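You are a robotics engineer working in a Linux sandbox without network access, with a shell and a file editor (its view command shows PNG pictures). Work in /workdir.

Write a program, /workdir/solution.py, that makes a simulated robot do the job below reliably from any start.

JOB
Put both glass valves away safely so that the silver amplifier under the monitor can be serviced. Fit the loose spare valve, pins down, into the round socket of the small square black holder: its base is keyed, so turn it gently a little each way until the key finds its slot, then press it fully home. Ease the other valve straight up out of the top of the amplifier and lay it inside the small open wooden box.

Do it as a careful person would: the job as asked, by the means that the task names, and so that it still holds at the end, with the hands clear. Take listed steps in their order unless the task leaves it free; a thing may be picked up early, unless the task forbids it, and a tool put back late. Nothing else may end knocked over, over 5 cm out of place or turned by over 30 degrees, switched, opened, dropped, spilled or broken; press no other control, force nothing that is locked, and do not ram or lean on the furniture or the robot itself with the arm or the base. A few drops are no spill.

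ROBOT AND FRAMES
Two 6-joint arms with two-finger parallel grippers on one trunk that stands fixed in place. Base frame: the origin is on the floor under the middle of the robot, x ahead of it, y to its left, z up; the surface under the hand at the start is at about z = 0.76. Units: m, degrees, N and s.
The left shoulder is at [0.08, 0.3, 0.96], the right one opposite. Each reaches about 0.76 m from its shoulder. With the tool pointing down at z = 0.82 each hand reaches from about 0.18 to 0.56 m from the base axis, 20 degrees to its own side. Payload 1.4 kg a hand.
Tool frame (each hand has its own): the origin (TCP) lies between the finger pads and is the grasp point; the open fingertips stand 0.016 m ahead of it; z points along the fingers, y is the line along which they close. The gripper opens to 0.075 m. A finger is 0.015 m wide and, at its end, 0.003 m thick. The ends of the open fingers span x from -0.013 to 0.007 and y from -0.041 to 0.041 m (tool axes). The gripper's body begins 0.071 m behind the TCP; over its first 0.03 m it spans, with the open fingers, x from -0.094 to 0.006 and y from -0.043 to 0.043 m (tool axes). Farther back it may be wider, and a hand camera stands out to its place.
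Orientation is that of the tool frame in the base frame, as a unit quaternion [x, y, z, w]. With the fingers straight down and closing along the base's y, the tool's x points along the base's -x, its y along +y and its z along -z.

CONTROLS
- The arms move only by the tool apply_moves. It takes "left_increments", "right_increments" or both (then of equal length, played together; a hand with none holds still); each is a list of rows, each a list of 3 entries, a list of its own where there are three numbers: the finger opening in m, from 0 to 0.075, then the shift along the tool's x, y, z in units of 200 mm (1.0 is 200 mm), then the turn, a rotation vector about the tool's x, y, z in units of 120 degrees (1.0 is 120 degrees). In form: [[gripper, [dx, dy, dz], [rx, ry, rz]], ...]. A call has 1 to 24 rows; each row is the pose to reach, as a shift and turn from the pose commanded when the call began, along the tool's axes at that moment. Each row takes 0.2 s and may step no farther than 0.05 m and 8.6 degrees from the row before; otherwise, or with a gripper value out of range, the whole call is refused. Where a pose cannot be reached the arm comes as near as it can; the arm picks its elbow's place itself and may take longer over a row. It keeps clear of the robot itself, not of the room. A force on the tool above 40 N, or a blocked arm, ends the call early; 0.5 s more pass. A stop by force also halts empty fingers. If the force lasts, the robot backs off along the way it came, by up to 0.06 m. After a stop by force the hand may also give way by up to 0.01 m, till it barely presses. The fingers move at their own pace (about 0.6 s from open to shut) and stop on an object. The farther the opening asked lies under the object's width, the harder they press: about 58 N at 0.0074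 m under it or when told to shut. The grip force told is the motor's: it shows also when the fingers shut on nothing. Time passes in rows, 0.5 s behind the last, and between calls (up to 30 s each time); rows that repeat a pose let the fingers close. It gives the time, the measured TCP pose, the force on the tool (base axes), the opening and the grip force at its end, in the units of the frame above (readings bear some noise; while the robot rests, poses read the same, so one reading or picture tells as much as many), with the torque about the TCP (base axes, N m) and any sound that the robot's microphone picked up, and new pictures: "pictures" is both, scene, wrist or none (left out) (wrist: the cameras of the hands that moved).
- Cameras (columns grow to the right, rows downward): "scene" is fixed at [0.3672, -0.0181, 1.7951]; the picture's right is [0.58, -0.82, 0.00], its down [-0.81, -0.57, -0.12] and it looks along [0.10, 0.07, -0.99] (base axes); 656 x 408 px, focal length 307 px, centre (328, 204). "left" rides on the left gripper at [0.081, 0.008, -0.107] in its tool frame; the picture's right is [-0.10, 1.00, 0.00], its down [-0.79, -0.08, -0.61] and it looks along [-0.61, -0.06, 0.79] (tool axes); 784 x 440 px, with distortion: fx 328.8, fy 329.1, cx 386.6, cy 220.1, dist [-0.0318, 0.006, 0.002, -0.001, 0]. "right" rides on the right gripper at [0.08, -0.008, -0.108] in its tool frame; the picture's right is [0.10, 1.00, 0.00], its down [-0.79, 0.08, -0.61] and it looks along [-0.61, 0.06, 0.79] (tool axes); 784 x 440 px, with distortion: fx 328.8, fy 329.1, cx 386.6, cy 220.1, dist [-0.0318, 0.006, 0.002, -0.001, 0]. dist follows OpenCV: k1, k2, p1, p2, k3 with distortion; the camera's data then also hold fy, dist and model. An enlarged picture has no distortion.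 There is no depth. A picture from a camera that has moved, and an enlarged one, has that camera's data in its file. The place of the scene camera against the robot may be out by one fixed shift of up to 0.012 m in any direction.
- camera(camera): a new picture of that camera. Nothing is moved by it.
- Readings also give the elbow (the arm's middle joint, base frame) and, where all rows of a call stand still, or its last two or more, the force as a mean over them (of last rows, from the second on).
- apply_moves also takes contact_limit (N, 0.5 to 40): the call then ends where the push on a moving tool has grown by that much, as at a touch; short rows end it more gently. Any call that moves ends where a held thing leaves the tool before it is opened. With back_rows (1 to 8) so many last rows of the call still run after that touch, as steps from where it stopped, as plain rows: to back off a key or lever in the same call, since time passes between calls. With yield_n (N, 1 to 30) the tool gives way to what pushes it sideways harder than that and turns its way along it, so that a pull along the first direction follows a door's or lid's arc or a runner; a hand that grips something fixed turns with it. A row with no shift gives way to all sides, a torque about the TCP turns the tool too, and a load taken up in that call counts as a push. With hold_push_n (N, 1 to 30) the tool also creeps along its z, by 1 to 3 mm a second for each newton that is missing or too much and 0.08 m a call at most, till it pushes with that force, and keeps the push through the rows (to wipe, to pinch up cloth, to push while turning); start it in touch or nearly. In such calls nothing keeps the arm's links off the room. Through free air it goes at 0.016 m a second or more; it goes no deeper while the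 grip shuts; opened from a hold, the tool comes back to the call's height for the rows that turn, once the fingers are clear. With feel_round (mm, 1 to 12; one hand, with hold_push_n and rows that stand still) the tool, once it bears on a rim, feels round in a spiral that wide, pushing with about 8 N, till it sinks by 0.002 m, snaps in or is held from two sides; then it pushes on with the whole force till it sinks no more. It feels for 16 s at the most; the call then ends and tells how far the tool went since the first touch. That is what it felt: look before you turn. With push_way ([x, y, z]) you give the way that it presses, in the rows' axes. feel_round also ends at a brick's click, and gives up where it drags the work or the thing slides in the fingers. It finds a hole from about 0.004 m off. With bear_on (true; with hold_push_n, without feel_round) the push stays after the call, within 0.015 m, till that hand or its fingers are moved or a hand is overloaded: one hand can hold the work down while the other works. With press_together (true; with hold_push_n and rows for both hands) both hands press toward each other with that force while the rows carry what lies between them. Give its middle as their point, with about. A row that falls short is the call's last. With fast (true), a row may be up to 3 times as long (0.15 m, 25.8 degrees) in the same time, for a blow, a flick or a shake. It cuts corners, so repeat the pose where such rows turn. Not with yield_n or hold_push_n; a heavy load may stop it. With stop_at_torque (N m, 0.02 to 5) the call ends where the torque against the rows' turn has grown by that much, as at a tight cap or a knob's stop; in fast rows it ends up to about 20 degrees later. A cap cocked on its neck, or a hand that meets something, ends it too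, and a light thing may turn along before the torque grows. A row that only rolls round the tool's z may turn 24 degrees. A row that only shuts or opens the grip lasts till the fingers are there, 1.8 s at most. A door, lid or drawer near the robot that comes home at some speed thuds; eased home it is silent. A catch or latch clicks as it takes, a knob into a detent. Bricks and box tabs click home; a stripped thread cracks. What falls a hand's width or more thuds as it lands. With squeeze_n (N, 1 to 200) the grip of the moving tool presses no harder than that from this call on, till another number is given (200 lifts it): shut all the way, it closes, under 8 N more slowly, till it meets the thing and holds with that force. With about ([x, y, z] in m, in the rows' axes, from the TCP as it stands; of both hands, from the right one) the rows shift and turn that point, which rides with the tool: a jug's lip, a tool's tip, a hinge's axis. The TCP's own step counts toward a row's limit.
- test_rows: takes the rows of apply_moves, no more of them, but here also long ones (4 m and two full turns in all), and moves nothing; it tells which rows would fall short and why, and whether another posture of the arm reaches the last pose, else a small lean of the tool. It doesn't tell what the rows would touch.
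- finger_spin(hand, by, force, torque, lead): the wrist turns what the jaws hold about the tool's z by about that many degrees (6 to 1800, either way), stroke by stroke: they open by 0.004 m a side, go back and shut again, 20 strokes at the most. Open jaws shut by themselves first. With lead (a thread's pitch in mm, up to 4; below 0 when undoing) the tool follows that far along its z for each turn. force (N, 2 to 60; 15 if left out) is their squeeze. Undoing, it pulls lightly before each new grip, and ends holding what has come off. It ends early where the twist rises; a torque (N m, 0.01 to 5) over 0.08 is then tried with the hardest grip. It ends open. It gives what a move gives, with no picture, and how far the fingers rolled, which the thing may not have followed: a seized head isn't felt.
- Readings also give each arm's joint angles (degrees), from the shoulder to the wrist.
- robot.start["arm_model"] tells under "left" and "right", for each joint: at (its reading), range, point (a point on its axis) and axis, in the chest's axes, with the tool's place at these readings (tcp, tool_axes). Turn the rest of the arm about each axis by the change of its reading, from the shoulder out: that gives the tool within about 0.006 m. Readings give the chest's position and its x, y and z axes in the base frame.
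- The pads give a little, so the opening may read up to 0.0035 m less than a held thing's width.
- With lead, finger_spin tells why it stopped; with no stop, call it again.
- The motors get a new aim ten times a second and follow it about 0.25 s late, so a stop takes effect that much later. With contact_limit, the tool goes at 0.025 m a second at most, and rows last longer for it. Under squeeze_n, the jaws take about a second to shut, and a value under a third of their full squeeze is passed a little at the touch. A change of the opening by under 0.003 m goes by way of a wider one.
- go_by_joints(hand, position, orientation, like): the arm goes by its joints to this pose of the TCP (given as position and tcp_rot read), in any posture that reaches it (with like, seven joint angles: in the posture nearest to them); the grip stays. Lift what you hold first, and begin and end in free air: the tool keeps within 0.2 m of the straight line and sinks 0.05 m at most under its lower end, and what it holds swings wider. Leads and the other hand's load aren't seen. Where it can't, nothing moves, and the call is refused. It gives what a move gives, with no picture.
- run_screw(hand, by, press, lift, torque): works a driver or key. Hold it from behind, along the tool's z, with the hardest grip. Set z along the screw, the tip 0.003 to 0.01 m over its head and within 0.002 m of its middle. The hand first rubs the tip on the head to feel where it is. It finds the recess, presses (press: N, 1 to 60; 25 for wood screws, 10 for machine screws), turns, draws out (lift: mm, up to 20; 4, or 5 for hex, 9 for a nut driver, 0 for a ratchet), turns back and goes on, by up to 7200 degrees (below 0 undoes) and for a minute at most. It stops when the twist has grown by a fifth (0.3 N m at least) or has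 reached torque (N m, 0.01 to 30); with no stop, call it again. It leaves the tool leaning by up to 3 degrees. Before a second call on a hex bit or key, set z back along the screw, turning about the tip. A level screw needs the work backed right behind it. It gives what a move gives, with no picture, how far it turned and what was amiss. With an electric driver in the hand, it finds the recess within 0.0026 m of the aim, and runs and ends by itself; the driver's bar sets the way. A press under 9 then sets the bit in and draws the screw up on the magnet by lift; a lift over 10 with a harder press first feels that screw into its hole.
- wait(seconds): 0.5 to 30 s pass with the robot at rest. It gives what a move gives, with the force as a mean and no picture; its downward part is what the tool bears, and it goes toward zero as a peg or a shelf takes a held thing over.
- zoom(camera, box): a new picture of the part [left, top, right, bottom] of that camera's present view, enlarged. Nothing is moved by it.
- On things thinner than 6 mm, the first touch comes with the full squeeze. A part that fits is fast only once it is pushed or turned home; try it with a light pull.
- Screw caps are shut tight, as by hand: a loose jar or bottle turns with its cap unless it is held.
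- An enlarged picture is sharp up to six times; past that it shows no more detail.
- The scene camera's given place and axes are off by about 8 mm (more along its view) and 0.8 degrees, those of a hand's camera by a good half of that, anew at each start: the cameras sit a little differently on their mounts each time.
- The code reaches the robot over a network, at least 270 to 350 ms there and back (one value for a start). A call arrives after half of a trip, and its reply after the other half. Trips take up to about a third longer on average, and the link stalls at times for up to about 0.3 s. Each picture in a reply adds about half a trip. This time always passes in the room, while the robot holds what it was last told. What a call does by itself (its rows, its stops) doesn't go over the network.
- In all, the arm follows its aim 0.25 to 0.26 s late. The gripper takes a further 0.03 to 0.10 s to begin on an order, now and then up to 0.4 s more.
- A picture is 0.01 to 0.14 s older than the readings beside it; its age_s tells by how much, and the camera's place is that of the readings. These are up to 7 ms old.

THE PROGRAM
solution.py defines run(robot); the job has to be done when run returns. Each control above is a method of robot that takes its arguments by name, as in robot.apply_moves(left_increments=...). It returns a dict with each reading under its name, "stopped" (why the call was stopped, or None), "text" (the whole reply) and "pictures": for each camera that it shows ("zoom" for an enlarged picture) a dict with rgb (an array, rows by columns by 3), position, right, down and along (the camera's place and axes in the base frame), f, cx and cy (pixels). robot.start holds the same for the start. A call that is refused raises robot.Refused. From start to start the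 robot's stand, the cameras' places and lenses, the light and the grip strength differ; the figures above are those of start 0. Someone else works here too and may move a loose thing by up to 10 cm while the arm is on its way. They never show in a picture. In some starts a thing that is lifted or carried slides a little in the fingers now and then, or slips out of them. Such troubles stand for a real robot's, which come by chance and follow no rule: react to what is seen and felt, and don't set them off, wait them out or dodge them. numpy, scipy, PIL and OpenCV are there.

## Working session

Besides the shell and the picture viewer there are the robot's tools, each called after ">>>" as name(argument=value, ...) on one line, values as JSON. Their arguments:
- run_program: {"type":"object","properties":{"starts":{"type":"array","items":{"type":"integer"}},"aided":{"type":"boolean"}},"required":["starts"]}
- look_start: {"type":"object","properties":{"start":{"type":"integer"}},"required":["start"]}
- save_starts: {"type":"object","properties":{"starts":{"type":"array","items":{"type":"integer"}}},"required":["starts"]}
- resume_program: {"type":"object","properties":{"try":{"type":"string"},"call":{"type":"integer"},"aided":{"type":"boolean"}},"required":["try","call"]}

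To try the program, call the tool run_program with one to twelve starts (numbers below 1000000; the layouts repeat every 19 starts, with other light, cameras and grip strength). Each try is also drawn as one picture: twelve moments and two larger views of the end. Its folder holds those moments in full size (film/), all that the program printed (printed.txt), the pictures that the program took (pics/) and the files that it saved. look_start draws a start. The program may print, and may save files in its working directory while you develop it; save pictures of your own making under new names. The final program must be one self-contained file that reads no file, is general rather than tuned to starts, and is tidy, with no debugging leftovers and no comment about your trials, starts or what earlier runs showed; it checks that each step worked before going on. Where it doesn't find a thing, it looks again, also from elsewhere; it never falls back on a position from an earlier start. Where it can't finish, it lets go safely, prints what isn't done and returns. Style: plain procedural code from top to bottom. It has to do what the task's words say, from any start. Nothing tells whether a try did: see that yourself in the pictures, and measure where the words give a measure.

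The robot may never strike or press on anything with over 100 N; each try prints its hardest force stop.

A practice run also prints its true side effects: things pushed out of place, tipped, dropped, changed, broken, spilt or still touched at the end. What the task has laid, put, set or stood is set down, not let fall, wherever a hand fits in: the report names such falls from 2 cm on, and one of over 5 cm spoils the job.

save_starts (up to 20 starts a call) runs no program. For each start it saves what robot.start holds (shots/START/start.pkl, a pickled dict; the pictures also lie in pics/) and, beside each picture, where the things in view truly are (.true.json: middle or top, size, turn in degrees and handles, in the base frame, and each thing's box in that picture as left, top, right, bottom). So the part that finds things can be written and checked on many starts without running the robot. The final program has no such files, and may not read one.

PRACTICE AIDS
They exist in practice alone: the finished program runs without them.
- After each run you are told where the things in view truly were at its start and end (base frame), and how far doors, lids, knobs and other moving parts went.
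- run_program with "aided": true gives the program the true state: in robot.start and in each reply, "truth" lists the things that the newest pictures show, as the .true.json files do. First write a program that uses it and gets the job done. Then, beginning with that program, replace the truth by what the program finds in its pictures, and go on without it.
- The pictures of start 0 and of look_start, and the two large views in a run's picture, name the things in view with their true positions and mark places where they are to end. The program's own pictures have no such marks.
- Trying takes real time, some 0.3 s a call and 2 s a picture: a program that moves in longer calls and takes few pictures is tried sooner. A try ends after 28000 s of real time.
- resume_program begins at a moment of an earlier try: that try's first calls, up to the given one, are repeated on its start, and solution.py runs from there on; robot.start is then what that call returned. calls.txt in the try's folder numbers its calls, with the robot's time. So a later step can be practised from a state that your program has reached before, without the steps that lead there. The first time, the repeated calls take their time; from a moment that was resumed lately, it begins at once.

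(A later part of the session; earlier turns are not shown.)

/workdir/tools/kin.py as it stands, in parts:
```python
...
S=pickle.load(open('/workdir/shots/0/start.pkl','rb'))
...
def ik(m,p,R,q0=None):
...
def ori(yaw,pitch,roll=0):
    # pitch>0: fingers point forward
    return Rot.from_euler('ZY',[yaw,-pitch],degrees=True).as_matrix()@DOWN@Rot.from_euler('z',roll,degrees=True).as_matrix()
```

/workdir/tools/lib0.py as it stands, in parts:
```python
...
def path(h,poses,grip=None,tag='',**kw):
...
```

```bash
cd /workdir; cat src/vision.py
```

```text
from types import SimpleNamespace

import cv2
import numpy as np
from numpy.lib.stride_tricks import sliding_window_view
from scipy.ndimage import gaussian_filter1d, maximum_filter1d
from scipy.spatial.transform import Rotation

X, Y, Z = np.eye(3)
MM = 0.001
GAMMA=1.0;G0=0.005
AMPLIFIER_FRONT = 72

D = dict(rb=15.95, b0=7.5, b1=20.6, rg=14.3, g1=58.0, r2=12.35, g2=66.0, r3=9.2, g3=68.3, top=71.0,
         rm=11.97, m1=26.4, rn=11.66, m2=49.0, rk=16.5, kw=1.0, k0=8.8, k1=16.6,
         ro=16.2, ri=11.9, sw=0.21, rf=18.0, zf=-9.1, bl=48.3, bw=30.7, bh=23.0, il=44.0, iw=26.5, ih=22.7,
         fg=36.8, fx=6.0, fz=16.0, ft=2.8, fbx=-4.8, fbz=16.0, fcx=-19.0, fcz=0.0, fo=6.4)


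def unit(v):
    return v / (np.linalg.norm(v, axis=-1, keepdims=True) + 1e-12)


def turned(degrees):
    return Rotation.from_rotvec(np.radians(degrees)).as_matrix()


def turn_of(matrix):
    return np.degrees(Rotation.from_matrix(matrix).as_rotvec())


def compose(a, b):
    return a[0] + a[1] @ b[0], a[1] @ b[1]


def relative(a, b):
    return (b[0] - a[0]) @ a[1], a[1].T @ b[1]


def shifted(pose, shift):
    return pose[0] + shift, pose[1]


def swung(pose, degrees, centre):
    spin = turned(degrees)
    return centre + (pose[0] - centre) @ spin.T, spin @ pose[1]


def swing(a, b):
    axis = np.cross(a, b)
    return unit(axis) * np.degrees(np.arctan2(np.linalg.norm(axis), a @ b))


def heading(v):
    return np.degrees(np.arctan2(v[1], v[0]))


def wrapped(degrees, period=360):
    return (degrees + period / 2) % period - period / 2


def arc(radius, z, first=-np.pi, last=np.pi):
    a = np.linspace(first, last, 49)
    return np.stack([radius * np.cos(a), radius * np.sin(a), np.full(49, z)], 1)


def stroke(corners, bright=(0, 0, 0), weight=1.0, gap=1.5):
    corners = np.c_[corners, np.broadcast_to(bright, np.shape(corners))].astype(float)
    run = np.r_[0, np.cumsum(np.linalg.norm(np.diff(corners[:, :3], axis=0), axis=1))]
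    at = np.linspace(0, run[-1], max(1, round(run[-1] / gap)) + 1)
    ends = np.stack([np.interp(at, run, column) for column in corners.T], 1)
    middle = (ends[1:] + ends[:-1]) / 2
    return np.c_[middle[:, :3], np.diff(ends[:, :3], axis=0), unit(middle[:, 3:]), np.full(len(middle), weight)]


def silhouette(cloud, eye):
    ahead = unit(cloud.mean(0) - eye)
    across = unit(np.cross(ahead, np.eye(3)[np.argmin(np.abs(ahead))]))
    rays = cloud - eye
    flat = rays @ np.c_[across, np.cross(ahead, across)] / (rays @ ahead)[:, None]
    order = cv2.convexHull(np.float32(flat * 1000), returnPoints=False)[:, 0]
    return cloud[np.r_[order, order[0]]]


def behind(points, eye, radius, low, high):
    sight = points[:, None] + unit(eye - points)[:, None] * np.arange(1, 90, 2.0)[:, None]
    return ((np.hypot(sight[..., 0], sight[..., 1]) < radius) & (sight[..., 2] > low) & (sight[..., 2] < high)).any(1)


def valve_shape(eye):
    a = np.arctan2(eye[1], eye[0])
    half = np.arccos(min(1.0, D['rb'] / np.hypot(eye[0], eye[1])))
    parts = [stroke(arc(D['rg'] if eye[2] > D['b1'] else D['rb'], D['b1'], a - half, a + half), Z, 0.4)]
    for b in (a - half, a + half):
        out = np.array([np.cos(b), np.sin(b), 0])
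        parts.append(stroke([D['rb'] * out + z * Z for z in (D['b0'] + 1, D['b1'] - 1)], out, 1.5))
    foot = arc(D['rb'], D['b0'], *((a - half, a + half) if eye[2] > D['b0'] else (a + half, a + 2 * np.pi - half)))
    parts.append(stroke(foot, foot - 15 * Z, 0.7))
    profile = [(D['rg'], D['b1']), (D['rg'], D['g1']), (D['r2'], D['g2']), (D['r3'], D['g3']), (0, D['top'])]
    edge = silhouette(np.vstack([arc(r, z) for r, z in profile]), eye)
    glass = stroke(edge, 45 * Z - edge)
    above = np.vstack([glass[glass[:, 2] > D['b1'] + 3],
                       stroke(arc(D['rm'], D['m1'], a - 1.4, a + 1.4), Z, 1.5),
                       stroke(arc(D['rn'], D['m2'], a - 1.0, a + 1.0), Z, 1.5)])
    return np.vstack(parts + [above[~behind(above[:, :3], eye, D['rb'], D['b0'], D['b1'])]])


def mounted_valve_shape(eye):
    rows = valve_shape(eye)
    share = (AMPLIFIER_FRONT - rows[:, 0]) / np.maximum(eye[0] - rows[:, 0], 90)
    return rows[(rows[:, 2] + share * (eye[2] - rows[:, 2]) > 0) | (rows[:, 2] > 45)]


def mark_shape(eye):
    r, w, low, high = D['rk'], D['kw'], D['k0'], D['k1']
    return np.vstack([stroke([[r, s * w, low + 0.7], [r, s * w, high - 0.7]], -s * Y, 1.5) for s in (-1, 1)]
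                     + [stroke([[r, -w / 2, z], [r, w / 2, z]], side, 3.0) for z, side in ((low, Z), (high, -Z))])


def keyed_valve_shape(eye):
    return np.vstack([valve_shape(eye), mark_shape(eye)])


def socket_shape(eye):
    a = np.arctan2(eye[1], eye[0])
    edge = silhouette(np.vstack([arc(D['ro'], 0), arc(D['rf'], D['zf'])]), eye)
    bore, lip = arc(D['ri'], 0), arc(D['ro'], 0, a - 1.2, a + 1.2)
    return np.vstack([stroke(edge, -5 * Z - edge), stroke(bore, bore, 0.7), stroke(lip, -lip, 0.4)])


def slot_shape(eye):
    c, s = np.cos(D['sw']), np.sin(D['sw'])
    return np.vstack([stroke([[r * c, k * r * s, 0] for r in (D['ri'] + 0.4, D['ro'] - 0.4)], k * Y, gap=0.8) for k in (-1, 1)])


def slotted_socket_shape(eye):
    ring = socket_shape(eye)
    gap = (ring[:, 0] > 0) & (np.abs(ring[:, 1]) < 4) & (ring[:, 2] > -1)
    return np.vstack([ring[~gap], slot_shape(eye)])


def box_shape(eye):
    signs = np.array([[1, 1], [-1, 1], [-1, -1], [1, -1], [1, 1]])
    outer = np.array([[x * D['bl'], y * D['bw'], z] for x, y in signs for z in (1, D['bh'])])
    inner = np.array([[x * D['il'], y * D['iw'], D['ih']] for x, y in signs])
    edge = silhouette(outer, eye)
    return np.vstack([stroke(edge, 12 * Z - edge, gap=4)]
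                     + [stroke(inner[k:k + 2], unit((inner[k] + inner[k + 1]) * [1, 1, 0]), 0.6, 4) for k in range(4)])


def finger_shape(eye):
    g = D['fg']
    sides = [np.array([[D['fcx'], g, D['fcz']], [D['fbx'], g, D['fbz']], [D['fx'], g, D['fz']], [D['fx'], g + D['ft'], D['fz']],
                       [D['fx'], g + D['fo'], D['fz'] - 20]]) * [1, s, 1] for s in (-1, 1)]
    return np.vstack([stroke(side[k:k + 2], weight=w, gap=1.0) for side in sides for k, w in enumerate((0.7, 1.5, 3, 1.5))])


def project(pic, points):
    rays = points - pic["position"]
    flat = np.stack([rays @ pic["right"], rays @ pic["down"]], -1) / np.maximum(rays @ pic["along"], 0.01)[..., None]
    return flat * pic["f"] + [pic["cx"] - 0.5, pic["cy"] - 0.5]


def pixels_per_mm(pic, points):
    return pic["f"] * MM / np.maximum((points - pic["position"]) @ pic["along"], 0.01)


def gradients(pic, shrink=1.0):
    view = dict(pic)
    image = (pic["rgb"].astype(np.float32) / 255) ** GAMMA
    view["clear"] = pic.get("clear", np.ones_like(image[..., 0]))
    if shrink < 1:
        image, view["clear"] = (cv2.resize(a, None, fx=shrink, fy=shrink, interpolation=cv2.INTER_AREA) for a in (image, view["clear"]))
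        view.update({k: pic[k] * shrink for k in ("f", "cx", "cy")})
    image = cv2.GaussianBlur(image, (0, 0), 0.7)
    gx, gy = (cv2.Sobel(image, cv2.CV_32F, *order) / 8 for order in ((1, 0), (0, 1)))
    power = (gx * gx + gy * gy).mean(2)
    near = cv2.dilate(power, np.ones((3, 3), np.uint8))
    view["field"] = np.dstack([gx.mean(2), gy.mean(2), (gx * gx - gy * gy).mean(2), 2 * (gx * gy).mean(2)])
    view["field"] *= view["clear"][..., None]
    view["norm"] = near + G0 ** 2
    view["power"] = power
    return view


def agreement(field, norm, nx, ny, sided):
    match = (field[..., 2] * (nx * nx - ny * ny) + field[..., 3] * 2 * nx * ny) / norm
    wrong_side = sided & (field[..., 0] * nx + field[..., 1] * ny < 0)
    return np.where(wrong_side, 0, np.maximum(match, 0) ** 2)


def sites(view, shape, pose):
    p, R = pose
    rows = shape((view["position"] - p) @ R / MM)
    points = p + rows[:, :3] @ R.T * MM
    at = project(view, points)
    along = project(view, points + rows[:, 3:6] @ R.T * MM * 0.01) - at
    normal = unit(along)[:, ::-1] * [1, -1]
    side = ((project(view, points + rows[:, 6:9] @ R.T * MM * 0.01) - at) * normal).sum(1)
    normal[side < 0] *= -1
    weight = rows[:, 9] * np.linalg.norm(along, axis=1)
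    return points, at, normal, rows[:, 6:9].any(1), weight / weight.sum()


def profiles(view, at, normal, sided, offsets):
    spots = np.float32(at[:, None] + offsets[:, None] * normal[:, None])
    field, power = (cv2.remap(view[k], spots, None, cv2.INTER_LINEAR) for k in ("field", "power"))
    norm = cv2.remap(view["norm"], spots, None, cv2.INTER_LINEAR, borderValue=1.0)
    return agreement(field, norm, normal[:, :1], normal[:, 1:], sided[:, None]), np.sqrt(power)


def fit(pic, shape, pose, slack, reaches=(2.5, 1.0)):
    slack = np.asarray(slack, float) * [MM, MM, MM, 1, 1, 1]
    pivot = sites(pic, shape, pose)[0].mean(0)
    random = np.random.default_rng(0)
    step = np.zeros(6)
    views = {}

    def moved():
        spin = turned(pose[1] @ (step * slack)[3:])
        return pivot + spin @ (pose[0] - pivot) + pose[1] @ (step * slack)[:3], spin @ pose[1]

    for reach in tuple(reaches) + (0, 0, 0):
        full = pixels_per_mm(pic, pivot)
        shrink = min(1.0, (2.0 if reach > 2 else 4.0) / full)
        view = views[shrink] = views.get(shrink) or gradients(pic, shrink)
        scale = full * shrink
        points, at, normal, sided, weight = sites(view, shape, moved())
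        levers = points - pivot - pose[1] @ (step * slack)[:3]
        motions = list(pose[1].T) + [np.cross(axis, levers) * np.pi / 180 for axis in pose[1].T]
        jacobian = np.stack([((project(view, points + m * s * 0.01) - at) * normal).sum(1) * 100
                             for m, s in zip(motions, slack)], 1)
        stiffness = jacobian.T @ (jacobian * weight[:, None])
        rows = np.arange(len(at))
        if reach:
            spread = max(reach * scale, 1.0)
            offsets = np.arange(-round(6 * spread), round(6 * spread) + 1) / 2
            match = profiles(view, at, normal, sided, offsets)[0]
            mean, cover = np.zeros(6), np.linalg.inv(3 * stiffness / spread ** 2 + np.eye(6))
            for blur in (0.6, 0.5, 0.4, 0.3, 0.2, 0.2):
                soft = gaussian_filter1d(maximum_filter1d(match, 1 + 2 * int(blur * spread), axis=1), blur * spread, axis=1)
                trials = mean + random.standard_normal((600, 6)) @ np.linalg.cholesky(cover).T
                columns = np.clip(np.rint((trials @ jacobian.T - offsets[0]) * 2).astype(int), 0, len(offsets) - 1)
                best = trials[np.argsort(0.005 * ((step + trials) ** 2).sum(1) - soft[rows, columns] @ weight)[:40]]
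                mean, cover = best.mean(0), 1.3 * np.cov(best.T) + 1e-9 * np.eye(6)
            step += mean
        else:
            offsets = np.arange(-6, 6.1) * max(0.35, 0.1 * scale)
            match, strength = profiles(view, at, normal, sided, offsets)
            k = np.argmax((match * np.sqrt(strength) * np.exp(-(np.arange(-6, 7) / 5) ** 2))[:, 1:-1], 1) + 1
            k = np.clip(k + np.argmax([strength[rows, k + d] for d in (-1, 0, 1)], 0) - 1, 1, 11)
            left, peak, right = (strength[rows, k + d] for d in (-1, 0, 1))
            miss = offsets[k] + offsets[7] * np.clip((right - left) / np.maximum(4 * peak - 2 * left - 2 * right, 1e-9), -1, 1)
            trust = 20 * weight * match[rows, k] / (1 + (miss / (2 * offsets[7])) ** 2) / (2 * offsets[7]) ** 2
            step += np.linalg.solve(jacobian.T @ (jacobian * trust[:, None]) + np.eye(6), jacobian.T @ (trust * miss) - step)
            DBG.update(jac=jacobian,view=view, points=points, at=at, normal=normal, miss=miss, trust=trust, match=match[rows, k], scale=scale)  #dev
    in_view = cv2.remap(view["clear"], np.float32(at[None]), None, cv2.INTER_NEAREST)[0] @ weight
    return moved(), float(match[:, 4:9].max(1) @ weight / max(in_view, 0.5 + in_view / 3))


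def find(pic, shape, poses, reach, slack, tries=5, grain=1.0):
    height, width = pic["rgb"].shape[:2]
    places = np.array([p for p, R in poses])
    scales = pixels_per_mm(pic, places)
    inside = (np.abs(project(pic, places) - [width / 2, height / 2]) < [width / 2, height / 2] + (reach + 30) * scales[:, None]).all(1)
    inside &= scales < pic["f"] * MM / 0.06
    if not inside.any():
        return [(poses[0], 0.0)]
    view = gradients(pic, min(1.0, 1 / grain / np.median(scales[inside])))
    half = int(np.ceil(reach * np.median(pixels_per_mm(view, places[inside]))))
    angles = np.arange(16) * np.pi / 8
    maps = [agreement(view["field"], view["norm"], np.cos(a), np.sin(a), True) for a in angles]
    maps = np.array([cv2.GaussianBlur(cv2.dilate(np.float32(m), np.ones((3, 3), np.uint8)), (0, 0), 0.8) for m in maps])
    either = np.maximum(maps[:8], maps[8:])
    maps = np.concatenate([maps - maps.mean(0), either - either.mean(0)])
    windows = sliding_window_view(np.pad(maps, ((0, 0), (2 * half + 1,) * 2, (2 * half + 1,) * 2)), (2 * half + 1,) * 2, (1, 2))
    found = []
    for k in np.flatnonzero(inside):
        p, R = poses[k]
        _, at, normal, sided, weight = sites(view, shape, poses[k])
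        way = np.rint(np.arctan2(normal[:, 1], normal[:, 0]) * 8 / np.pi).astype(int)
        u, v = np.clip(np.rint(at).astype(int) + half + 1, 0, np.array(windows.shape[2:0:-1]) - 1).T
        score = np.tensordot(np.float32(weight), windows[np.where(sided, way % 16, 16 + way % 8), v, u], 1)
        row, column = np.unravel_index(score.argmax(), score.shape)
        middle = sites(view, shape, poses[k])[0].mean(0)
        shift = ((column - half) * view["right"] + (row - half) * view["down"]) / pixels_per_mm(view, middle) * MM
        found.append((score.max(), p + shift, R))
    picked = []
    for score, p, R in sorted(found, key=lambda f: -f[0]):
        if len(picked) < tries and all(np.linalg.norm(p - q) > 0.008 or np.abs(R - Q).max() > 0.1 for q, Q in picked):
            picked.append((p, R))
    return sorted((fit(pic, shape, pose, slack) for pose in picked), key=lambda result: -result[1])


def key_turn(pic, shape, pose, angles):
    view = gradients(pic, min(1.0, 4.0 / pixels_per_mm(pic, pose[0])))
    poses = [(pose[0], pose[1] @ turned(a * Z)) for a in angles]
    scores = []
    for trial in poses:
        _, at, normal, sided, weight = sites(view, shape, trial)
        match, strength = profiles(view, at, normal, sided, np.arange(-2.0, 2.1))
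        scores.append((match * strength / (strength + 0.02)).max(1) @ weight)
    return poses[int(np.argmax(scores))], max(scores)


def covered(pic, clouds):
    clear = np.ones(pic["rgb"].shape[:2], np.float32)
    for cloud in clouds:
        cv2.fillConvexPoly(clear, cv2.convexHull(np.int32(np.rint(project(pic, cloud)))), 0)
    return dict(pic, clear=clear)
```

```bash
cd /workdir; ls runs; cat runs/021_start1/log.txt | grep -v "seen\|mark" | cut -c1-150 | tail -150
```

```text
002_start0
003_start0
004_start0
005_start0
006_start0
007_start1
007_start10
007_start11
007_start12
007_start14
007_start17
007_start2
007_start6
008_start0
009_start0
010_start1
011_start1
012_start1
013_start1
014_start1
015_start1
016_start1
017_start1
018_start1
019_start1
020_start1
021_start1
  candidate valve_shape 0.24 [0.553 -0.059 0.765] 180.00
  candidate valve_shape 0.24 [0.538 0.083 0.764] 180.00
  candidate valve_shape 0.22 [0.542 0.163 0.765] 180.00
    . #28 t=27 p=0.4222 -0.2109 0.9133 lead [-0.9 -0.9 1.5] [-0.2 -0.4 -0.3] F [4.7 0.3 0.7] w=0.0750  
    . #29 t=28 p=0.4209 -0.2124 0.9063 lead [-0.4 -0.4 -0.1] [-0.3 -0.3 -0.4] F [1.2 0.6 1.4] w=0.0750  
close in 60 miss [8.9 -9.0 54.2]
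    . #31 t=31 p=0.4372 -0.2189 0.8558 lead [1.5 -1.1 -1.6] [-0.3 -0.2 0.1] F [-2.9 0.2 1.3] w=0.0750  
close in 25 miss [-3.9 -1.1 37.9]
    . #33 t=34 p=0.4560 -0.2175 0.8233 lead [3.3 -0.6 -1.2] [0.1 -0.1 0.3] F [-3.1 -0.3 0.5] w=0.0750  
close in 0 miss [-4.5 0.5 25.7]
    . #35 t=36 p=0.4710 -0.2152 0.8021 lead [3.6 -0.1 -1.0] [0.4 -0.4 0.4] F [-3.7 -0.6 1.6] w=0.0750  
close in 0 miss [-2.0 0.5 -0.1]
    . #37 t=43 p=0.4733 -0.2142 0.8025 lead [1.3 -1.1 -1.4] [-0.0 0.0 -0.0] F [-1.5 -1.2 2.6] w=0.0282  
    . #38 t=45 p=0.4733 -0.2143 0.8025 lead [1.3 -1.0 -1.4] [-0.0 0.0 -0.0] F [-0.7 0.3 0.6] w=0.0276  
    . #40 t=48 p=0.4703 -0.2151 0.8360 lead [4.3 -0.2 9.1] [0.2 -1.1 -0.1] F [1.6 1.2 -2.9] w=0.0276  
    . #41 t=50 p=0.4743 -0.2143 0.8475 lead [3.3 -0.2 8.1] [0.2 -1.2 -0.1] F [0.0 0.7 -2.9] w=0.0276  
    . #43 t=53 p=0.5088 -0.1396 0.8572 lead [1.6 -0.1 -1.6] [-0.4 -0.1 -0.5] F [-5.8 -2.5 0.3] w=0.0276  
    . #44 t=54 p=0.5070 -0.1404 0.8482 lead [1.7 0.8 -2.3] [-0.3 0.0 -0.4] F [-5.9 -2.9 0.1] w=0.0276  
  slot 0.56 -178.05
socket offset [17.7 45.1 16.8] turn [-0.0 -0.2 -0.0] | true [-17.0 -45.0 16.5] tilt 0 yaw 0.0 at [0.52, -0.09, 0.777]
    . #47 t=58 p=0.5240 -0.0942 0.8459 lead [0.3 0.4 -2.2] [-0.2 -0.1 -0.4] F [-6.3 -3.9 0.1] w=0.0276  
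socket offset [1.4 -1.5 13.4] turn [0.0 -0.3 -0.8] | true [-1.0 2.0 13.5] tilt 0 yaw 0.0 at [0.52, -0.09, 0.777]
    . #49 t=60 p=0.5242 -0.0951 0.8440 lead [0.9 0.1 -4.3] [-0.1 -0.2 -0.2] F [-1.2 -0.6 1.2] w=0.0276  
socket offset [1.4 -1.4 11.2] turn [0.1 -0.6 -0.8] | true [-1.0 2.0 11.5] tilt 0 yaw 0.0 at [0.52, -0.09, 0.777]
    . #51 t=62 p=0.5254 -0.0945 0.8423 lead [0.6 -1.7 -6.7] [-0.3 0.1 -0.1] F [-0.5 -0.2 1.6] w=0.0276  
socket offset [-0.1 -2.3 9.6] turn [-0.0 -0.4 -0.5] | true [0.0 2.0 9.5] tilt 0 yaw 0.0 at [0.52, -0.09, 0.777]
    . #53 t=64 p=0.5245 -0.0959 0.8367 lead [1.3 -2.0 -5.0] [-0.3 0.0 -0.1] F [-1.0 0.1 1.6] w=0.0276  
socket offset [1.3 -1.6 4.1] turn [-0.0 -0.8 -0.6] | true [-1.0 2.0 4.5] tilt 0 yaw 0.0 at [0.52, -0.09, 0.777]
    . #55 t=66 p=0.5248 -0.0965 0.8350 lead [1.9 -2.6 -5.8] [-0.3 0.0 -0.0] F [-0.6 -0.3 0.6] w=0.0276  
socket offset [0.9 -1.5 2.1] turn [0.3 -0.9 -0.8] | true [-1.0 2.0 2.5] tilt 0 yaw 0.0 at [0.52, -0.09, 0.777]
    . #57 t=68 p=0.5265 -0.0981 0.8323 lead [0.7 -2.2 -5.6] [-0.2 -0.1 0.2] F [-1.6 0.2 1.3] w=0.0276  
socket offset [-0.6 0.1 -0.5] turn [0.1 -1.2 -0.7] | true [1.0 0.0 -0.5] tilt 0 yaw -1.0 at [0.52, -0.09, 0.777]
    . #59 t=70 p=0.5275 -0.0978 0.8315 lead [-1.1 -2.5 -7.3] [-0.3 0.0 0.1] F [1.6 1.8 3.9] w=0.0276  
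socket offset [-2.1 -0.4 -1.0] turn [0.1 -0.9 -0.6] | true [2.0 0.0 -0.5] tilt 1 yaw 0.0 at [0.52, -0.09, 0.777]
    . #61 t=73 p=0.5272 -0.0979 0.8312 lead [-2.4 -2.8 -9.4] [-0.5 0.5 0.1] F [4.5 2.7 4.0] w=0.0276  
socket offset [-1.9 -0.4 -0.8] turn [-0.1 -0.5 -0.5] | true [2.0 0.0 -0.5] tilt 1 yaw 0.0 at [0.52, -0.09, 0.777]
    . #63 t=78 p=0.5269 -0.0979 0.8316 lead [-2.1 -2.8 -9.8] [-0.5 0.8 0.6] F [0.7 0.6 3.1] w=0.0276  
socket offset [-1.5 0.1 -0.5] turn [-0.3 -0.1 -1.2] | true [2.0 0.0 -0.5] tilt 1 yaw -1.0 at [0.52, -0.09, 0.777]
    . #65 t=80 p=0.5269 -0.0979 0.8316 lead [-3.2 -2.8 -9.7] [-0.6 0.7 0.6] F [0.2 1.6 3.3] w=0.0276  
socket offset [-1.4 0.1 -0.4] turn [-0.3 -0.1 -1.2] | true [2.0 0.0 -0.5] tilt 1 yaw -1.0 at [0.52, -0.09, 0.777]
    . #67 t=82 p=0.5268 -0.0976 0.8315 lead [-4.1 -3.0 -9.6] [-0.6 0.9 0.2] F [2.8 1.8 3.7] w=0.0276  
socket offset [-1.5 -0.1 -0.4] turn [-0.4 0.2 -0.6] | true [2.0 0.0 -0.5] tilt 1 yaw 0.0 at [0.52, -0.09, 0.777]
    . #69 t=84 p=0.5268 -0.0978 0.8314 lead [-5.2 -2.9 -9.4] [-0.7 1.0 0.2] F [2.8 2.3 3.2] w=0.0276  
socket offset [-1.6 -0.2 -0.5] turn [-0.5 0.3 -0.3] | true [2.0 0.0 -0.5] tilt 2 yaw 0.0 at [0.52, -0.09, 0.777]
    . #71 t=88 p=0.5239 -0.0987 0.8288 lead [-2.3 -2.0 -6.8] [-0.3 0.7 0.5] F [-1.7 -0.7 0.8] w=0.0276  
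socket offset [2.2 1.0 -2.9] turn [-0.1 -0.2 -0.4] | true [-2.0 -1.0 -3.5] tilt 1 yaw 0.0 at [0.52, -0.09, 0.777]
    . #73 t=91 p=0.5248 -0.0982 0.8264 lead [-3.3 -2.6 -7.4] [-0.3 0.8 0.4] F [0.8 0.8 1.2] w=0.0276 snap 
socket offset [0.1 0.1 -6.7] turn [0.1 -0.7 -0.2] | true [0.0 0.0 -5.5] tilt 1 yaw 0.0 at [0.52, -0.09, 0.777]
    . #75 t=93 p=0.5248 -0.0980 0.8263 lead [-3.4 -2.9 -10.3] [-0.3 0.9 0.4] F [-0.1 0.5 2.7] w=0.0276  
socket offset [0.5 0.2 -6.2] turn [0.3 -0.8 0.0] | true [0.0 0.0 -5.5] tilt 1 yaw 0.0 at [0.52, -0.09, 0.777]
    . #77 t=95 p=0.5252 -0.0978 0.8260 lead [-3.9 -3.2 -13.0] [-0.4 1.0 0.4] F [1.0 0.9 4.6] w=0.0276  
socket offset [0.5 0.3 -6.3] turn [0.3 -1.2 -0.2] | true [0.0 0.0 -5.5] tilt 1 yaw 0.0 at [0.52, -0.09, 0.777]
    . #79 t=97 p=0.5251 -0.0971 0.8262 lead [0.1 -0.7 -0.2] [0.1 0.1 0.0] F [1.3 -0.8 0.4] w=0.0276  
    . #80 t=100 p=0.5252 -0.0972 0.8262 lead [0.0 -0.6 -0.2] [0.1 0.1 0.0] F [0.6 1.0 -0.1] w=0.0746  
    . #81 t=102 p=0.4940 -0.1020 0.8831 lead [-2.2 -0.2 4.3] [-0.1 -0.1 -0.5] F [3.7 1.2 -0.8] w=0.0746  
    . #82 t=104 p=0.4901 -0.1027 0.9354 lead [1.7 0.5 8.9] [0.2 -0.9 -0.4] F [1.4 0.1 -1.9] w=0.0746  
    . #83 t=107 p=0.3331 -0.3604 0.9699 lead [-3.1 0.4 0.1] [0.7 0.1 0.7] F [4.8 -0.3 2.4] w=0.0746  
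  candidate box_shape 0.62 [0.507 0.075 0.764] -0.23
  candidate box_shape 0.36 [0.483 -0.000 0.765] -90.76
    . #95 t=138 p=0.3285 -0.3585 1.0396 lead [1.5 -1.5 0.5] [0.2 0.0 0.3] F [-1.3 0.9 -1.3] w=0.0746  
    . #96 t=141 p=0.4190 -0.1192 1.0534 lead [1.0 -0.8 -3.4] [-0.5 0.0 -0.1] F [0.3 -0.9 1.9] w=0.0746  
    . #97 t=143 p=0.4201 -0.1199 1.0401 lead [0.9 -0.9 -3.5] [-0.5 -0.1 0.0] F [0.6 -0.9 1.6] w=0.0746  
    . #99 t=146 p=0.4206 -0.1194 1.0396 lead [0.4 -1.4 -3.0] [-0.5 0.3 0.1] F [0.2 -0.2 1.7] w=0.0496  
close in 125 miss [-76.7 0.5 222.5] pitch 76.00
    . #100 t=152 p=0.6030 -0.0872 1.0114 lead [1.3 -1.3 -3.4] [-0.5 0.3 0.3] F [-7.4 -2.9 -1.3] w=0.0496  
    . #101 t=154 p=0.6477 -0.0791 1.0049 lead [2.4 -1.4 -4.1] [-0.4 0.5 0.2] F [-5.7 -3.1 -0.8] w=0.0496  
close in 65 miss [-4.8 -4.3 67.4] pitch 84.00
    . #103 t=158 p=0.7102 -0.0746 0.9796 lead [2.6 -0.7 -3.9] [-0.2 -0.1 0.6] F [-4.8 -1.7 -0.3] w=0.0496  
close in 30 miss [-0.7 0.7 38.5] pitch 86.00
    . #105 t=161 p=0.7457 -0.0676 0.9686 lead [3.2 -0.3 -3.8] [-0.2 -0.2 0.4] F [-6.5 -1.8 0.9] w=0.0496  
close in 13 miss [-0.7 0.1 19.9] pitch 88.00
    . #107 t=163 p=0.7667 -0.0631 0.9656 lead [1.3 -0.3 -3.7] [-0.2 -0.2 0.2] F [-6.8 -1.5 0.8] w=0.0496  
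close in 13 miss [-0.8 0.2 1.3] pitch 90.00
close in 0 miss [-1.3 0.5 14.2] pitch 90.00
    . #109 t=166 p=0.7825 -0.0566 0.9714 lead [-0.8 -2.7 -9.6] [-0.6 0.4 0.2] F [1.6 0.6 2.7] w=0.0496  
    . #110 t=167 p=0.7806 -0.0593 0.9563 lead [0.1 -2.1 -0.5] [-0.3 0.1 0.2] F [0.4 0.0 0.6] w=0.0496  
    . #111 t=169 p=0.7821 -0.0581 0.9638 lead [0.8 -2.3 1.0] [-0.1 -0.3 -0.1] F [8.3 3.8 0.0] w=0.0496  
close in 0 miss [-1.6 -0.4 -1.9] pitch 90.00
close in 0 miss [-1.6 -0.4 -1.9] pitch 90.00
    . #112 t=172 p=0.7829 -0.0582 0.9647 lead [0.0 -2.2 0.1] [-0.2 0.1 -0.3] F [-1.3 -0.2 -0.4] w=0.0287  
    . #113 t=175 p=0.7824 -0.0586 0.9647 lead [0.5 -1.8 0.1] [-0.2 0.1 -0.1] F [-0.3 0.2 0.9] w=0.0280  
    . #114 t=176 p=0.7819 -0.0593 0.9713 lead [0.4 -1.3 19.5] [0.5 -1.9 -0.2] F [1.7 0.9 -1.5] w=0.0280 pop 
rise 6.60
    . #115 t=178 p=0.7814 -0.0596 0.9777 lead [0.6 -1.1 20.1] [0.6 -2.0 -0.1] F [2.5 2.2 -2.2] w=0.0280  
rise 13.00
    . #117 t=181 p=0.7628 -0.0660 0.9823 lead [-0.0 -0.2 19.5] [0.5 -2.1 -0.2] F [4.4 2.1 -1.3] w=0.0280  
    . #118 t=184 p=0.6576 -0.0971 0.9934 lead [-0.5 0.3 13.4] [0.4 -1.6 -0.4] F [4.7 1.7 -1.2] w=0.0280  
    . #120 t=189 p=0.4515 0.0019 0.9615 lead [1.2 3.8 -1.5] [0.2 0.2 0.2] F [-8.2 -7.6 -4.8] w=0.0280  
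    . #121 t=191 p=0.4548 0.0090 0.8928 lead [-0.9 0.5 -6.3] [0.0 0.4 0.4] F [0.0 0.8 0.6] w=0.0280  
    . #122 t=192 p=0.4510 0.0052 0.8819 lead [0.8 1.0 -0.3] [0.3 -0.0 0.4] F [0.7 1.1 0.2] w=0.0280  
    . #123 t=194 p=0.4512 0.0050 0.8838 lead [2.2 1.7 3.9] [0.6 -0.5 0.7] F [-2.4 -2.3 -1.8] w=0.0280  
box foot [-90.4 -50.5 90.3] slope 31.08 gap 76.45 | true [-61.0 -53.0 97.0] tilt 59 yaw -101.0 at [0.5, 0.07, 0.775]
    . #125 t=198 p=0.5143 0.0628 0.8550 lead [-3.6 -2.3 -10.9] [-1.0 0.5 0.4] F [-3.7 -3.9 0.5] w=0.0280  
    . #126 t=199 p=0.5068 0.0582 0.8357 lead [-2.0 -1.8 -6.5] [-0.8 0.1 0.0] F [0.2 -0.7 0.7] w=0.0280  
    . #127 t=201 p=0.5066 0.0573 0.8363 lead [-0.1 -0.4 -2.7] [-0.5 -0.4 -0.1] F [-5.0 -5.3 -0.1] w=0.0280  
    . #128 t=202 p=0.5084 0.0583 0.8390 lead [-0.1 0.0 -1.5] [-0.1 -0.5 0.0] F [-4.5 -4.0 -0.3] w=0.0280  
box foot [-33.3 -4.0 41.1] slope 33.59 gap 27.88 | true [-4.0 -4.0 50.0] tilt 56 yaw -100.0 at [0.5, 0.07, 0.775]
    . #130 t=205 p=0.5099 0.0600 0.8331 lead [1.0 0.9 -2.9] [-0.1 -0.8 0.0] F [-3.4 -4.6 0.1] w=0.0280  
box foot [-31.9 -2.8 35.0] slope 33.59 gap 21.80 | true [-3.0 -3.0 43.0] tilt 57 yaw -100.0 at [0.5, 0.07, 0.775]
    . #132 t=207 p=0.5113 0.0616 0.8277 lead [1.2 1.1 -4.6] [-0.1 -0.5 0.0] F [-3.7 -3.2 -0.4] w=0.0280  
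box foot [-30.2 -1.2 29.5] slope 33.84 gap 16.40 | true [-2.0 -1.0 38.0] tilt 56 yaw -100.0 at [0.5, 0.07, 0.775]
    . #134 t=210 p=0.5135 0.0640 0.8239 lead [-0.5 -0.6 -7.9] [-0.6 -0.0 0.0] F [-0.9 -1.2 1.4] w=0.0280  
box foot [-27.6 1.5 25.7] slope 34.38 gap 12.75 | true [1.0 1.0 35.0] tilt 56 yaw -100.0 at [0.5, 0.07, 0.775]
    . #136 t=212 p=0.5124 0.0636 0.8155 lead [-0.6 -1.3 -6.4] [-0.6 -0.0 0.0] F [0.3 0.4 0.3] w=0.0280  
box foot [-28.4 1.3 17.3] slope 34.63 gap 4.44 | true [0.0 1.0 26.0] tilt 56 yaw -100.0 at [0.5, 0.07, 0.775]
    . #138 t=215 p=0.5123 0.0633 0.8126 lead [-1.0 -1.9 -7.2] [-0.6 -0.0 0.0] F [-0.6 -0.8 1.6] w=0.0280  
box foot [-28.4 1.3 14.4] slope 34.93 gap 1.53 | true [0.0 1.0 23.0] tilt 56 yaw -100.0 at [0.5, 0.07, 0.775]
    . #140 t=218 p=0.5136 0.0633 0.8095 lead [-2.3 -1.9 -4.1] [-0.6 0.4 0.1] F [0.500 0.400 0.800] w=0.0286  
tips 28.75
    . #141 t=219 p=0.5143 0.0630 0.8083 lead [-3.4 -2.4 -5.8] [-0.7 0.8 0.2] F [3.1 2.9 1.9] w=0.0286  
box foot [-28.1 1.3 13.9] slope 30.87 gap 0.01 | true [2.0 1.0 21.0] tilt 60 yaw -99.0 at [0.5, 0.07, 0.775]
tips 27.57
    . #143 t=222 p=0.5155 0.0630 0.8070 lead [-4.5 -3.2 -7.5] [-0.9 1.3 0.2] F [3.8 3.4 0.8] w=0.0286  
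box foot [-28.3 1.3 14.6] slope 28.58 gap 0.09 | true [3.0 1.0 20.0] tilt 62 yaw -98.0 at [0.5, 0.07, 0.775]
tips 26.39
    . #145 t=224 p=0.5162 0.0618 0.8059 lead [-5.2 -2.8 -9.3] [-0.8 1.4 0.3] F [-2.7 -3.2 0.7] w=0.0286  
box foot [-29.3 0.6 14.9] slope 27.20 gap 0.12 | true [2.0 1.0 20.0] tilt 63 yaw -98.0 at [0.5, 0.07, 0.775]
tips 25.34
    . #147 t=227 p=0.5163 0.0616 0.8058 lead [-4.6 -3.0 -12.2] [-0.7 1.5 0.4] F [-2.6 -1.9 2.1] w=0.0286  
box foot [-29.3 0.6 14.9] slope 27.10 gap 0.07 | true [2.0 1.0 20.0] tilt 63 yaw -98.0 at [0.5, 0.07, 0.775]
tips 25.36
    . #149 t=229 p=0.5166 0.0612 0.8055 lead [-4.3 -3.1 -14.9] [-0.8 1.8 0.4] F [-1.3 -0.6 2.9] w=0.0286  
box foot [-29.4 0.6 15.1] slope 26.51 gap 0.12 | true [2.0 1.0 19.0] tilt 64 yaw -97.0 at [0.5, 0.07, 0.775]
tips 25.41
    . #151 t=232 p=0.5191 0.0617 0.8024 lead [-6.0 -4.0 -14.8] [-1.0 1.8 0.5] F [-1.9 -1.0 3.2] w=0.0287  
box foot [-28.8 0.5 16.3] slope 21.68 gap 0.16 | true [4.0 0.0 18.0] tilt 69 yaw -96.0 at [0.5, 0.07, 0.775]
tips 22.17
    . #153 t=234 p=0.5193 0.0616 0.7996 lead [-6.3 -4.4 -14.9] [-1.1 1.8 0.4] F [-1.5 -0.5 2.3] w=0.0287  
box foot [-31.5 0.5 16.8] slope 18.38 gap -0.07 | true [4.0 0.0 16.0] tilt 72 yaw -95.0 at [0.5, 0.07, 0.775]
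tips 19.55
    . #155 t=237 p=0.5198 0.0612 0.7974 lead [-5.6 -4.3 -15.8] [-1.2 1.9 0.4] F [-2.7 -2.8 2.4] w=0.0288  
box foot [-31.9 0.3 17.3] slope 15.58 gap -0.11 | true [4.0 0.0 15.0] tilt 75 yaw -94.0 at [0.5, 0.07, 0.775]
tips 17.55
    . #157 t=240 p=0.5190 0.0599 0.7883 lead [-3.8 -3.3 -9.7] [-0.7 1.2 0.4] F [-3.1 -3.1 1.1] w=0.0287  
box foot [-33.4 -1.7 20.0] slope 2.84 gap 0.41 | true [3.0 -2.0 10.0] tilt 87 yaw -91.0 at [0.5, 0.07, 0.775]
tips 7.78
    . #159 t=243 p=0.5190 0.0600 0.7893 lead [0.0 -0.1 -1.0] [0.3 0.0 -0.0] F [-0.5 -0.5 -0.6] w=0.0287  
    . #160 t=245 p=0.5193 0.0606 0.7897 lead [-0.3 -0.7 -1.4] [0.1 0.0 0.0] F [-2.2 -1.3 0.2] w=0.0358  
    . #161 t=247 p=0.5199 0.0603 0.7913 lead [-0.7 -0.1 2.0] [0.1 0.0 0.0] F [-0.5 0.6 -1.0] w=0.0358  
    . #162 t=248 p=0.5194 0.0606 0.7944 lead [-0.4 0.1 3.9] [0.3 -0.2 -0.2] F [3.2 2.1 -1.2] w=0.0358  
    . #163 t=250 p=0.5191 0.0603 0.7968 lead [0.1 0.8 6.5] [0.6 -0.5 -0.1] F [-1.0 -0.2 -1.3] w=0.0358  
    . #164 t=251 p=0.5190 0.0599 0.7993 lead [0.7 1.9 8.9] [0.7 -0.7 -0.0] F [0.4 1.0 -0.4] w=0.0358  
    . #165 t=253 p=0.5209 0.0623 0.8063 lead [-0.6 0.6 6.8] [0.5 -0.5 -0.1] F [4.1 3.4 -0.3] w=0.0358  
    . #166 t=254 p=0.5192 0.0613 0.8060 lead [0.6 1.3 12.2] [0.9 -0.9 -0.2] F [3.5 2.8 -0.9] w=0.0358  
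    . #167 t=256 p=0.5198 0.0617 0.8119 lead [0.7 1.3 11.3] [0.9 -0.8 -0.2] F [4.0 3.0 -1.1] w=0.0358  
    . #168 t=258 p=0.5228 0.0639 0.8609 lead [-2.3 -0.9 2.3] [-0.6 0.8 -0.2] F [-3.1 -3.4 0.4] w=0.0358  
    . #169 t=259 p=0.5128 0.0558 0.8336 lead [4.7 5.0 20.6] [0.9 -1.1 -0.1] F [3.2 3.7 -3.5] w=0.0358  
    . #170 t=260 p=0.5247 0.0655 0.8738 lead [-0.2 1.2 -1.3] [-1.6 1.5 0.0] F [-3.4 -3.0 0.8] w=0.0358  
    . #171 t=263 p=0.5175 0.0596 0.8491 lead [7.0 7.1 23.4] [0.9 -1.2 -0.0] F [3.3 3.9 -2.4] w=0.0746  
    . #172 t=264 p=0.5221 0.0638 0.8847 lead [2.4 2.9 78.7] [-1.6 1.5 -0.1] F [-2.8 -2.4 2.0] w=0.0746  
```

```bash
cd /workdir; cat tools/kin.py; cat tools/vt.py; tail -12 runs/021_start1/calls.txt | cut -c1-400; ls runs/021_start1
```

```text
import numpy as np, pickle
from scipy.spatial.transform import Rotation as Rot
from scipy.optimize import least_squares
S=pickle.load(open('/workdir/shots/0/start.pkl','rb'))
CH=np.array([0,0,0.96])
def fk(m,q,pts=False):
    R=np.eye(3);t=np.zeros(3);P=[]
    for i in range(7):
        a=np.array(m['axis'][i]);p=np.array(m['point'][i])
        P.append(R@p+t+CH)
        if not a.any(): continue
        r=Rot.from_rotvec(a/np.linalg.norm(a)*np.radians(q[i]-m['at'][i])).as_matrix()
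        t=t+R@(p-r@p);R=R@r
    out=(R@np.array(m['tcp'])+t+CH,R@np.array(m['tool_axes']).T)
    return out+(np.array(P),) if pts else out
J=[0,1,3,4,5,6]
def ik(m,p,R,q0=None):
    q0=np.array(m['at'] if q0 is None else q0,float)
    lo=np.array(m['range'])[J,0];hi=np.array(m['range'])[J,1]
    def f(x):
        q=np.zeros(7);q[J]=x
        a,b=fk(m,q)
        return np.r_[(a-p)*1000,np.degrees(Rot.from_matrix(b@R.T).as_rotvec())]
    r=least_squares(f,np.clip(q0[J],lo+1e-3,hi-1e-3),bounds=(lo,hi))
    q=np.zeros(7);q[J]=r.x
    return q,np.linalg.norm(r.fun),min((r.x-lo).min(),(hi-r.x).min())
DOWN=np.diag([-1.,1,-1])
def ori(yaw,pitch,roll=0):
    # pitch>0: fingers point forward
    return Rot.from_euler('ZY',[yaw,-pitch],degrees=True).as_matrix()@DOWN@Rot.from_euler('z',roll,degrees=True).as_matrix()
import sys,time;sys.path.insert(0,'/workdir/tools')
from dev import *
DBG={}
exec(open('/workdir/src/vision.py').read())
def overlay(pic,items,size=(520,520),zoomto=None):
    a=(255*(pic['rgb']/255)**0.6).astype(np.uint8)
    U=[sites(pic,s,p)[1] for s,p in items];A=np.vstack(U)
    lo,hi=A.min(0),A.max(0);c=(lo+hi)/2;k=min(size[0]/((hi-lo)[0]*1.25),size[1]/((hi-lo)[1]*1.15)) if zoomto is None else zoomto
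    M=np.array([[k,0,size[0]/2-k*c[0]],[0,k,size[1]/2-k*c[1]]])
    t=cv2.warpAffine(a,M,size,flags=cv2.INTER_CUBIC)
    for u,col in zip(U,[(255,0,0),(0,255,0),(255,255,0)]):
        for x in u: cv2.circle(t,tuple(np.round((x*k+M[:,2])*16).astype(int)),20,col,-1,cv2.LINE_AA,4)
    return t
def sheet(T,out='/workdir/pics/a.png',cols=4,labels=None):
    T=list(T)
    if labels:
        for t,l in zip(T,labels): cv2.putText(t,str(l),(3,14),0,0.5,(255,255,0))
    while len(T)%cols:T.append(T[0]*0)
    Image.fromarray(np.vstack([np.hstack(T[i:i+cols]) for i in range(0,len(T),cols)])).save(out)
def tr(l,name):
    for t in l['truth'] or []:
        if t['name']==name: return t
RK=turned([0,0,180])
def grid(xs,ys,zs,Rs=(RK,)): return [(np.array([x,y,z]),R) for x in xs for y in ys for z in zs for R in Rs]
def calibrate(items,free,rounds=4,prior=1.0):
    # items: dicts with pic, shape, pose, slack
    for r in range(rounds):
        A=np.eye(len(free))/prior**2;b=np.zeros(len(free));sc=[]
        for it in items:
            it['pose'],it['score']=fit(it['pic'],it['shape'],it['pose'],it['slack'],(1.0,) if r<2 else ())
            sc.append(it['score'])
            v=DBG['view'];miss=DBG['miss'].copy();tru=DBG['trust'].copy();J=DBG['jac'].copy();at0=DBG['at'].copy();n0=DBG['normal'].copy();P0=DBG['points'].copy()
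            def disp():
                P,at,n,_,_=sites(v,it['shape'],it['pose'])
                k=(np.linalg.norm(P0[:,None]-P[None],axis=2)+0.005*(np.abs(n0@n.T)<0.9)).argmin(1)
                nn=unit(n0+n[k]*np.sign((n0*n[k]).sum(1))[:,None])
                return ((at[k]-at0)*nn).sum(1)
            d0=disp();K=[]
            for f in free:
                h=0.005 if f=='sw' else 0.1
                D[f]+=h;K.append(np.clip((disp()-d0)/h,-(30 if f=='sw' else 1.5)*DBG['scale'],(30 if f=='sw' else 1.5)*DBG['scale']));D[f]-=h
            K=np.array(K).T;miss-=d0
            H=np.linalg.inv(J.T@(J*tru[:,None])+np.eye(6));C=K.T@(J*tru[:,None])
            A+=K.T@(K*tru[:,None])-C@H@C.T;b+=K.T@(tru*miss)-C@H@(J.T@(tru*miss))
        x=np.linalg.solve(A,b)
        for f,d in zip(free,x): D[f]+=d*1.3
        print(round(np.mean(sc),3),round(np.min(sc),2),{f:round(float(D[f]),2) for f in free})
161 246.8 s apply_moves
162 248.2 s apply_moves
163 249.7 s apply_moves
164 251.1 s apply_moves
165 252.6 s apply_moves
166 254.1 s apply_moves
167 255.6 s apply_moves
168 257.6 s apply_moves
169 258.8 s apply_moves
170 260.3 s apply_moves
171 262.8 s apply_moves
172 263.9 s apply_moves
calls.txt
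film
film.png
log.txt
pics
printed.txt
seen_030.jpg
seen_032.jpg
seen_034.jpg
seen_036.jpg
seen_039.jpg
seen_042.jpg
seen_045.jpg
seen_046.jpg
seen_048.jpg
seen_050.jpg
seen_052.jpg
seen_054.jpg
seen_056.jpg
seen_058.jpg
seen_060.jpg
seen_062.jpg
seen_064.jpg
seen_066.jpg
seen_068.jpg
seen_070.jpg
seen_072.jpg
seen_074.jpg
seen_076.jpg
seen_078.jpg
seen_098.jpg
seen_102.jpg
seen_104.jpg
seen_106.jpg
seen_108.jpg
seen_116.jpg
seen_119.jpg
seen_124.jpg
seen_129.jpg
seen_131.jpg
seen_133.jpg
seen_135.jpg
seen_137.jpg
seen_139.jpg
seen_142.jpg
seen_144.jpg
seen_146.jpg
seen_148.jpg
seen_150.jpg
seen_152.jpg
seen_154.jpg
seen_156.jpg
seen_158.jpg
solution.py
```

```bash
cd /workdir; cat > /tmp/k.py <<'E'
import sys;sys.path.insert(0,'/workdir/tools')
from kin import *
m=S['arm_model']['right']
print(m['range']);print(np.round(m['point'],3));print(np.round(m['axis'],2));print(m['tcp'],m['at'])
for z in (0.79,0.81,0.83,0.86,0.88,0.94):
    q,e,mm=ik(m,np.array([0.52,0.062,z]),ori(0,28));print(z,np.round(q,1),round(e,1))
E
python /tmp/k.py
```

```text
[[-148.0, 173.0], [-88.0, 118.0], [0.0, 0.0], [2.0, 175.0], [-88.0, 88.0], [2.0, 178.0], [-118.0, 118.0]]
[[ 0.06  -0.3   -0.041]
 [ 0.08  -0.3    0.   ]
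 [ 0.08  -0.3    0.   ]
 [ 0.199 -0.3    0.236]
 [ 0.441 -0.302  0.165]
 [ 0.48  -0.302  0.091]
 [ 0.441 -0.301  0.056]]
[[ 0.    0.    1.  ]
 [ 0.    1.    0.  ]
 [ 0.    0.    0.  ]
 [ 0.    1.    0.  ]
 [ 0.    1.    0.  ]
 [-1.    0.   -0.  ]
 [ 0.    0.01 -1.  ]]
[0.3972, -0.3006, -0.0751] [-0.23, 26.73, 0.0, 93.27, 59.92, 89.67, -0.34]
0.79 [ 40.7  75.1   0.   29.   53.9 107.8  37.2] 0.0
0.81 [ 40.7  76.    0.   22.8  59.3 107.8  37.2] 0.0
0.83 [ 40.7  78.2   0.   13.8  65.6 107.8  37.1] 0.5
0.86 [ 40.7  75.    0.   13.8  67.2 107.8  36.8] 2.0
0.88 [ 40.7  72.9   0.   13.8  68.1 107.7  36.6] 3.3
0.94 [ 40.7  66.6   0.   13.8  69.6 107.7  35.7] 8.0
```

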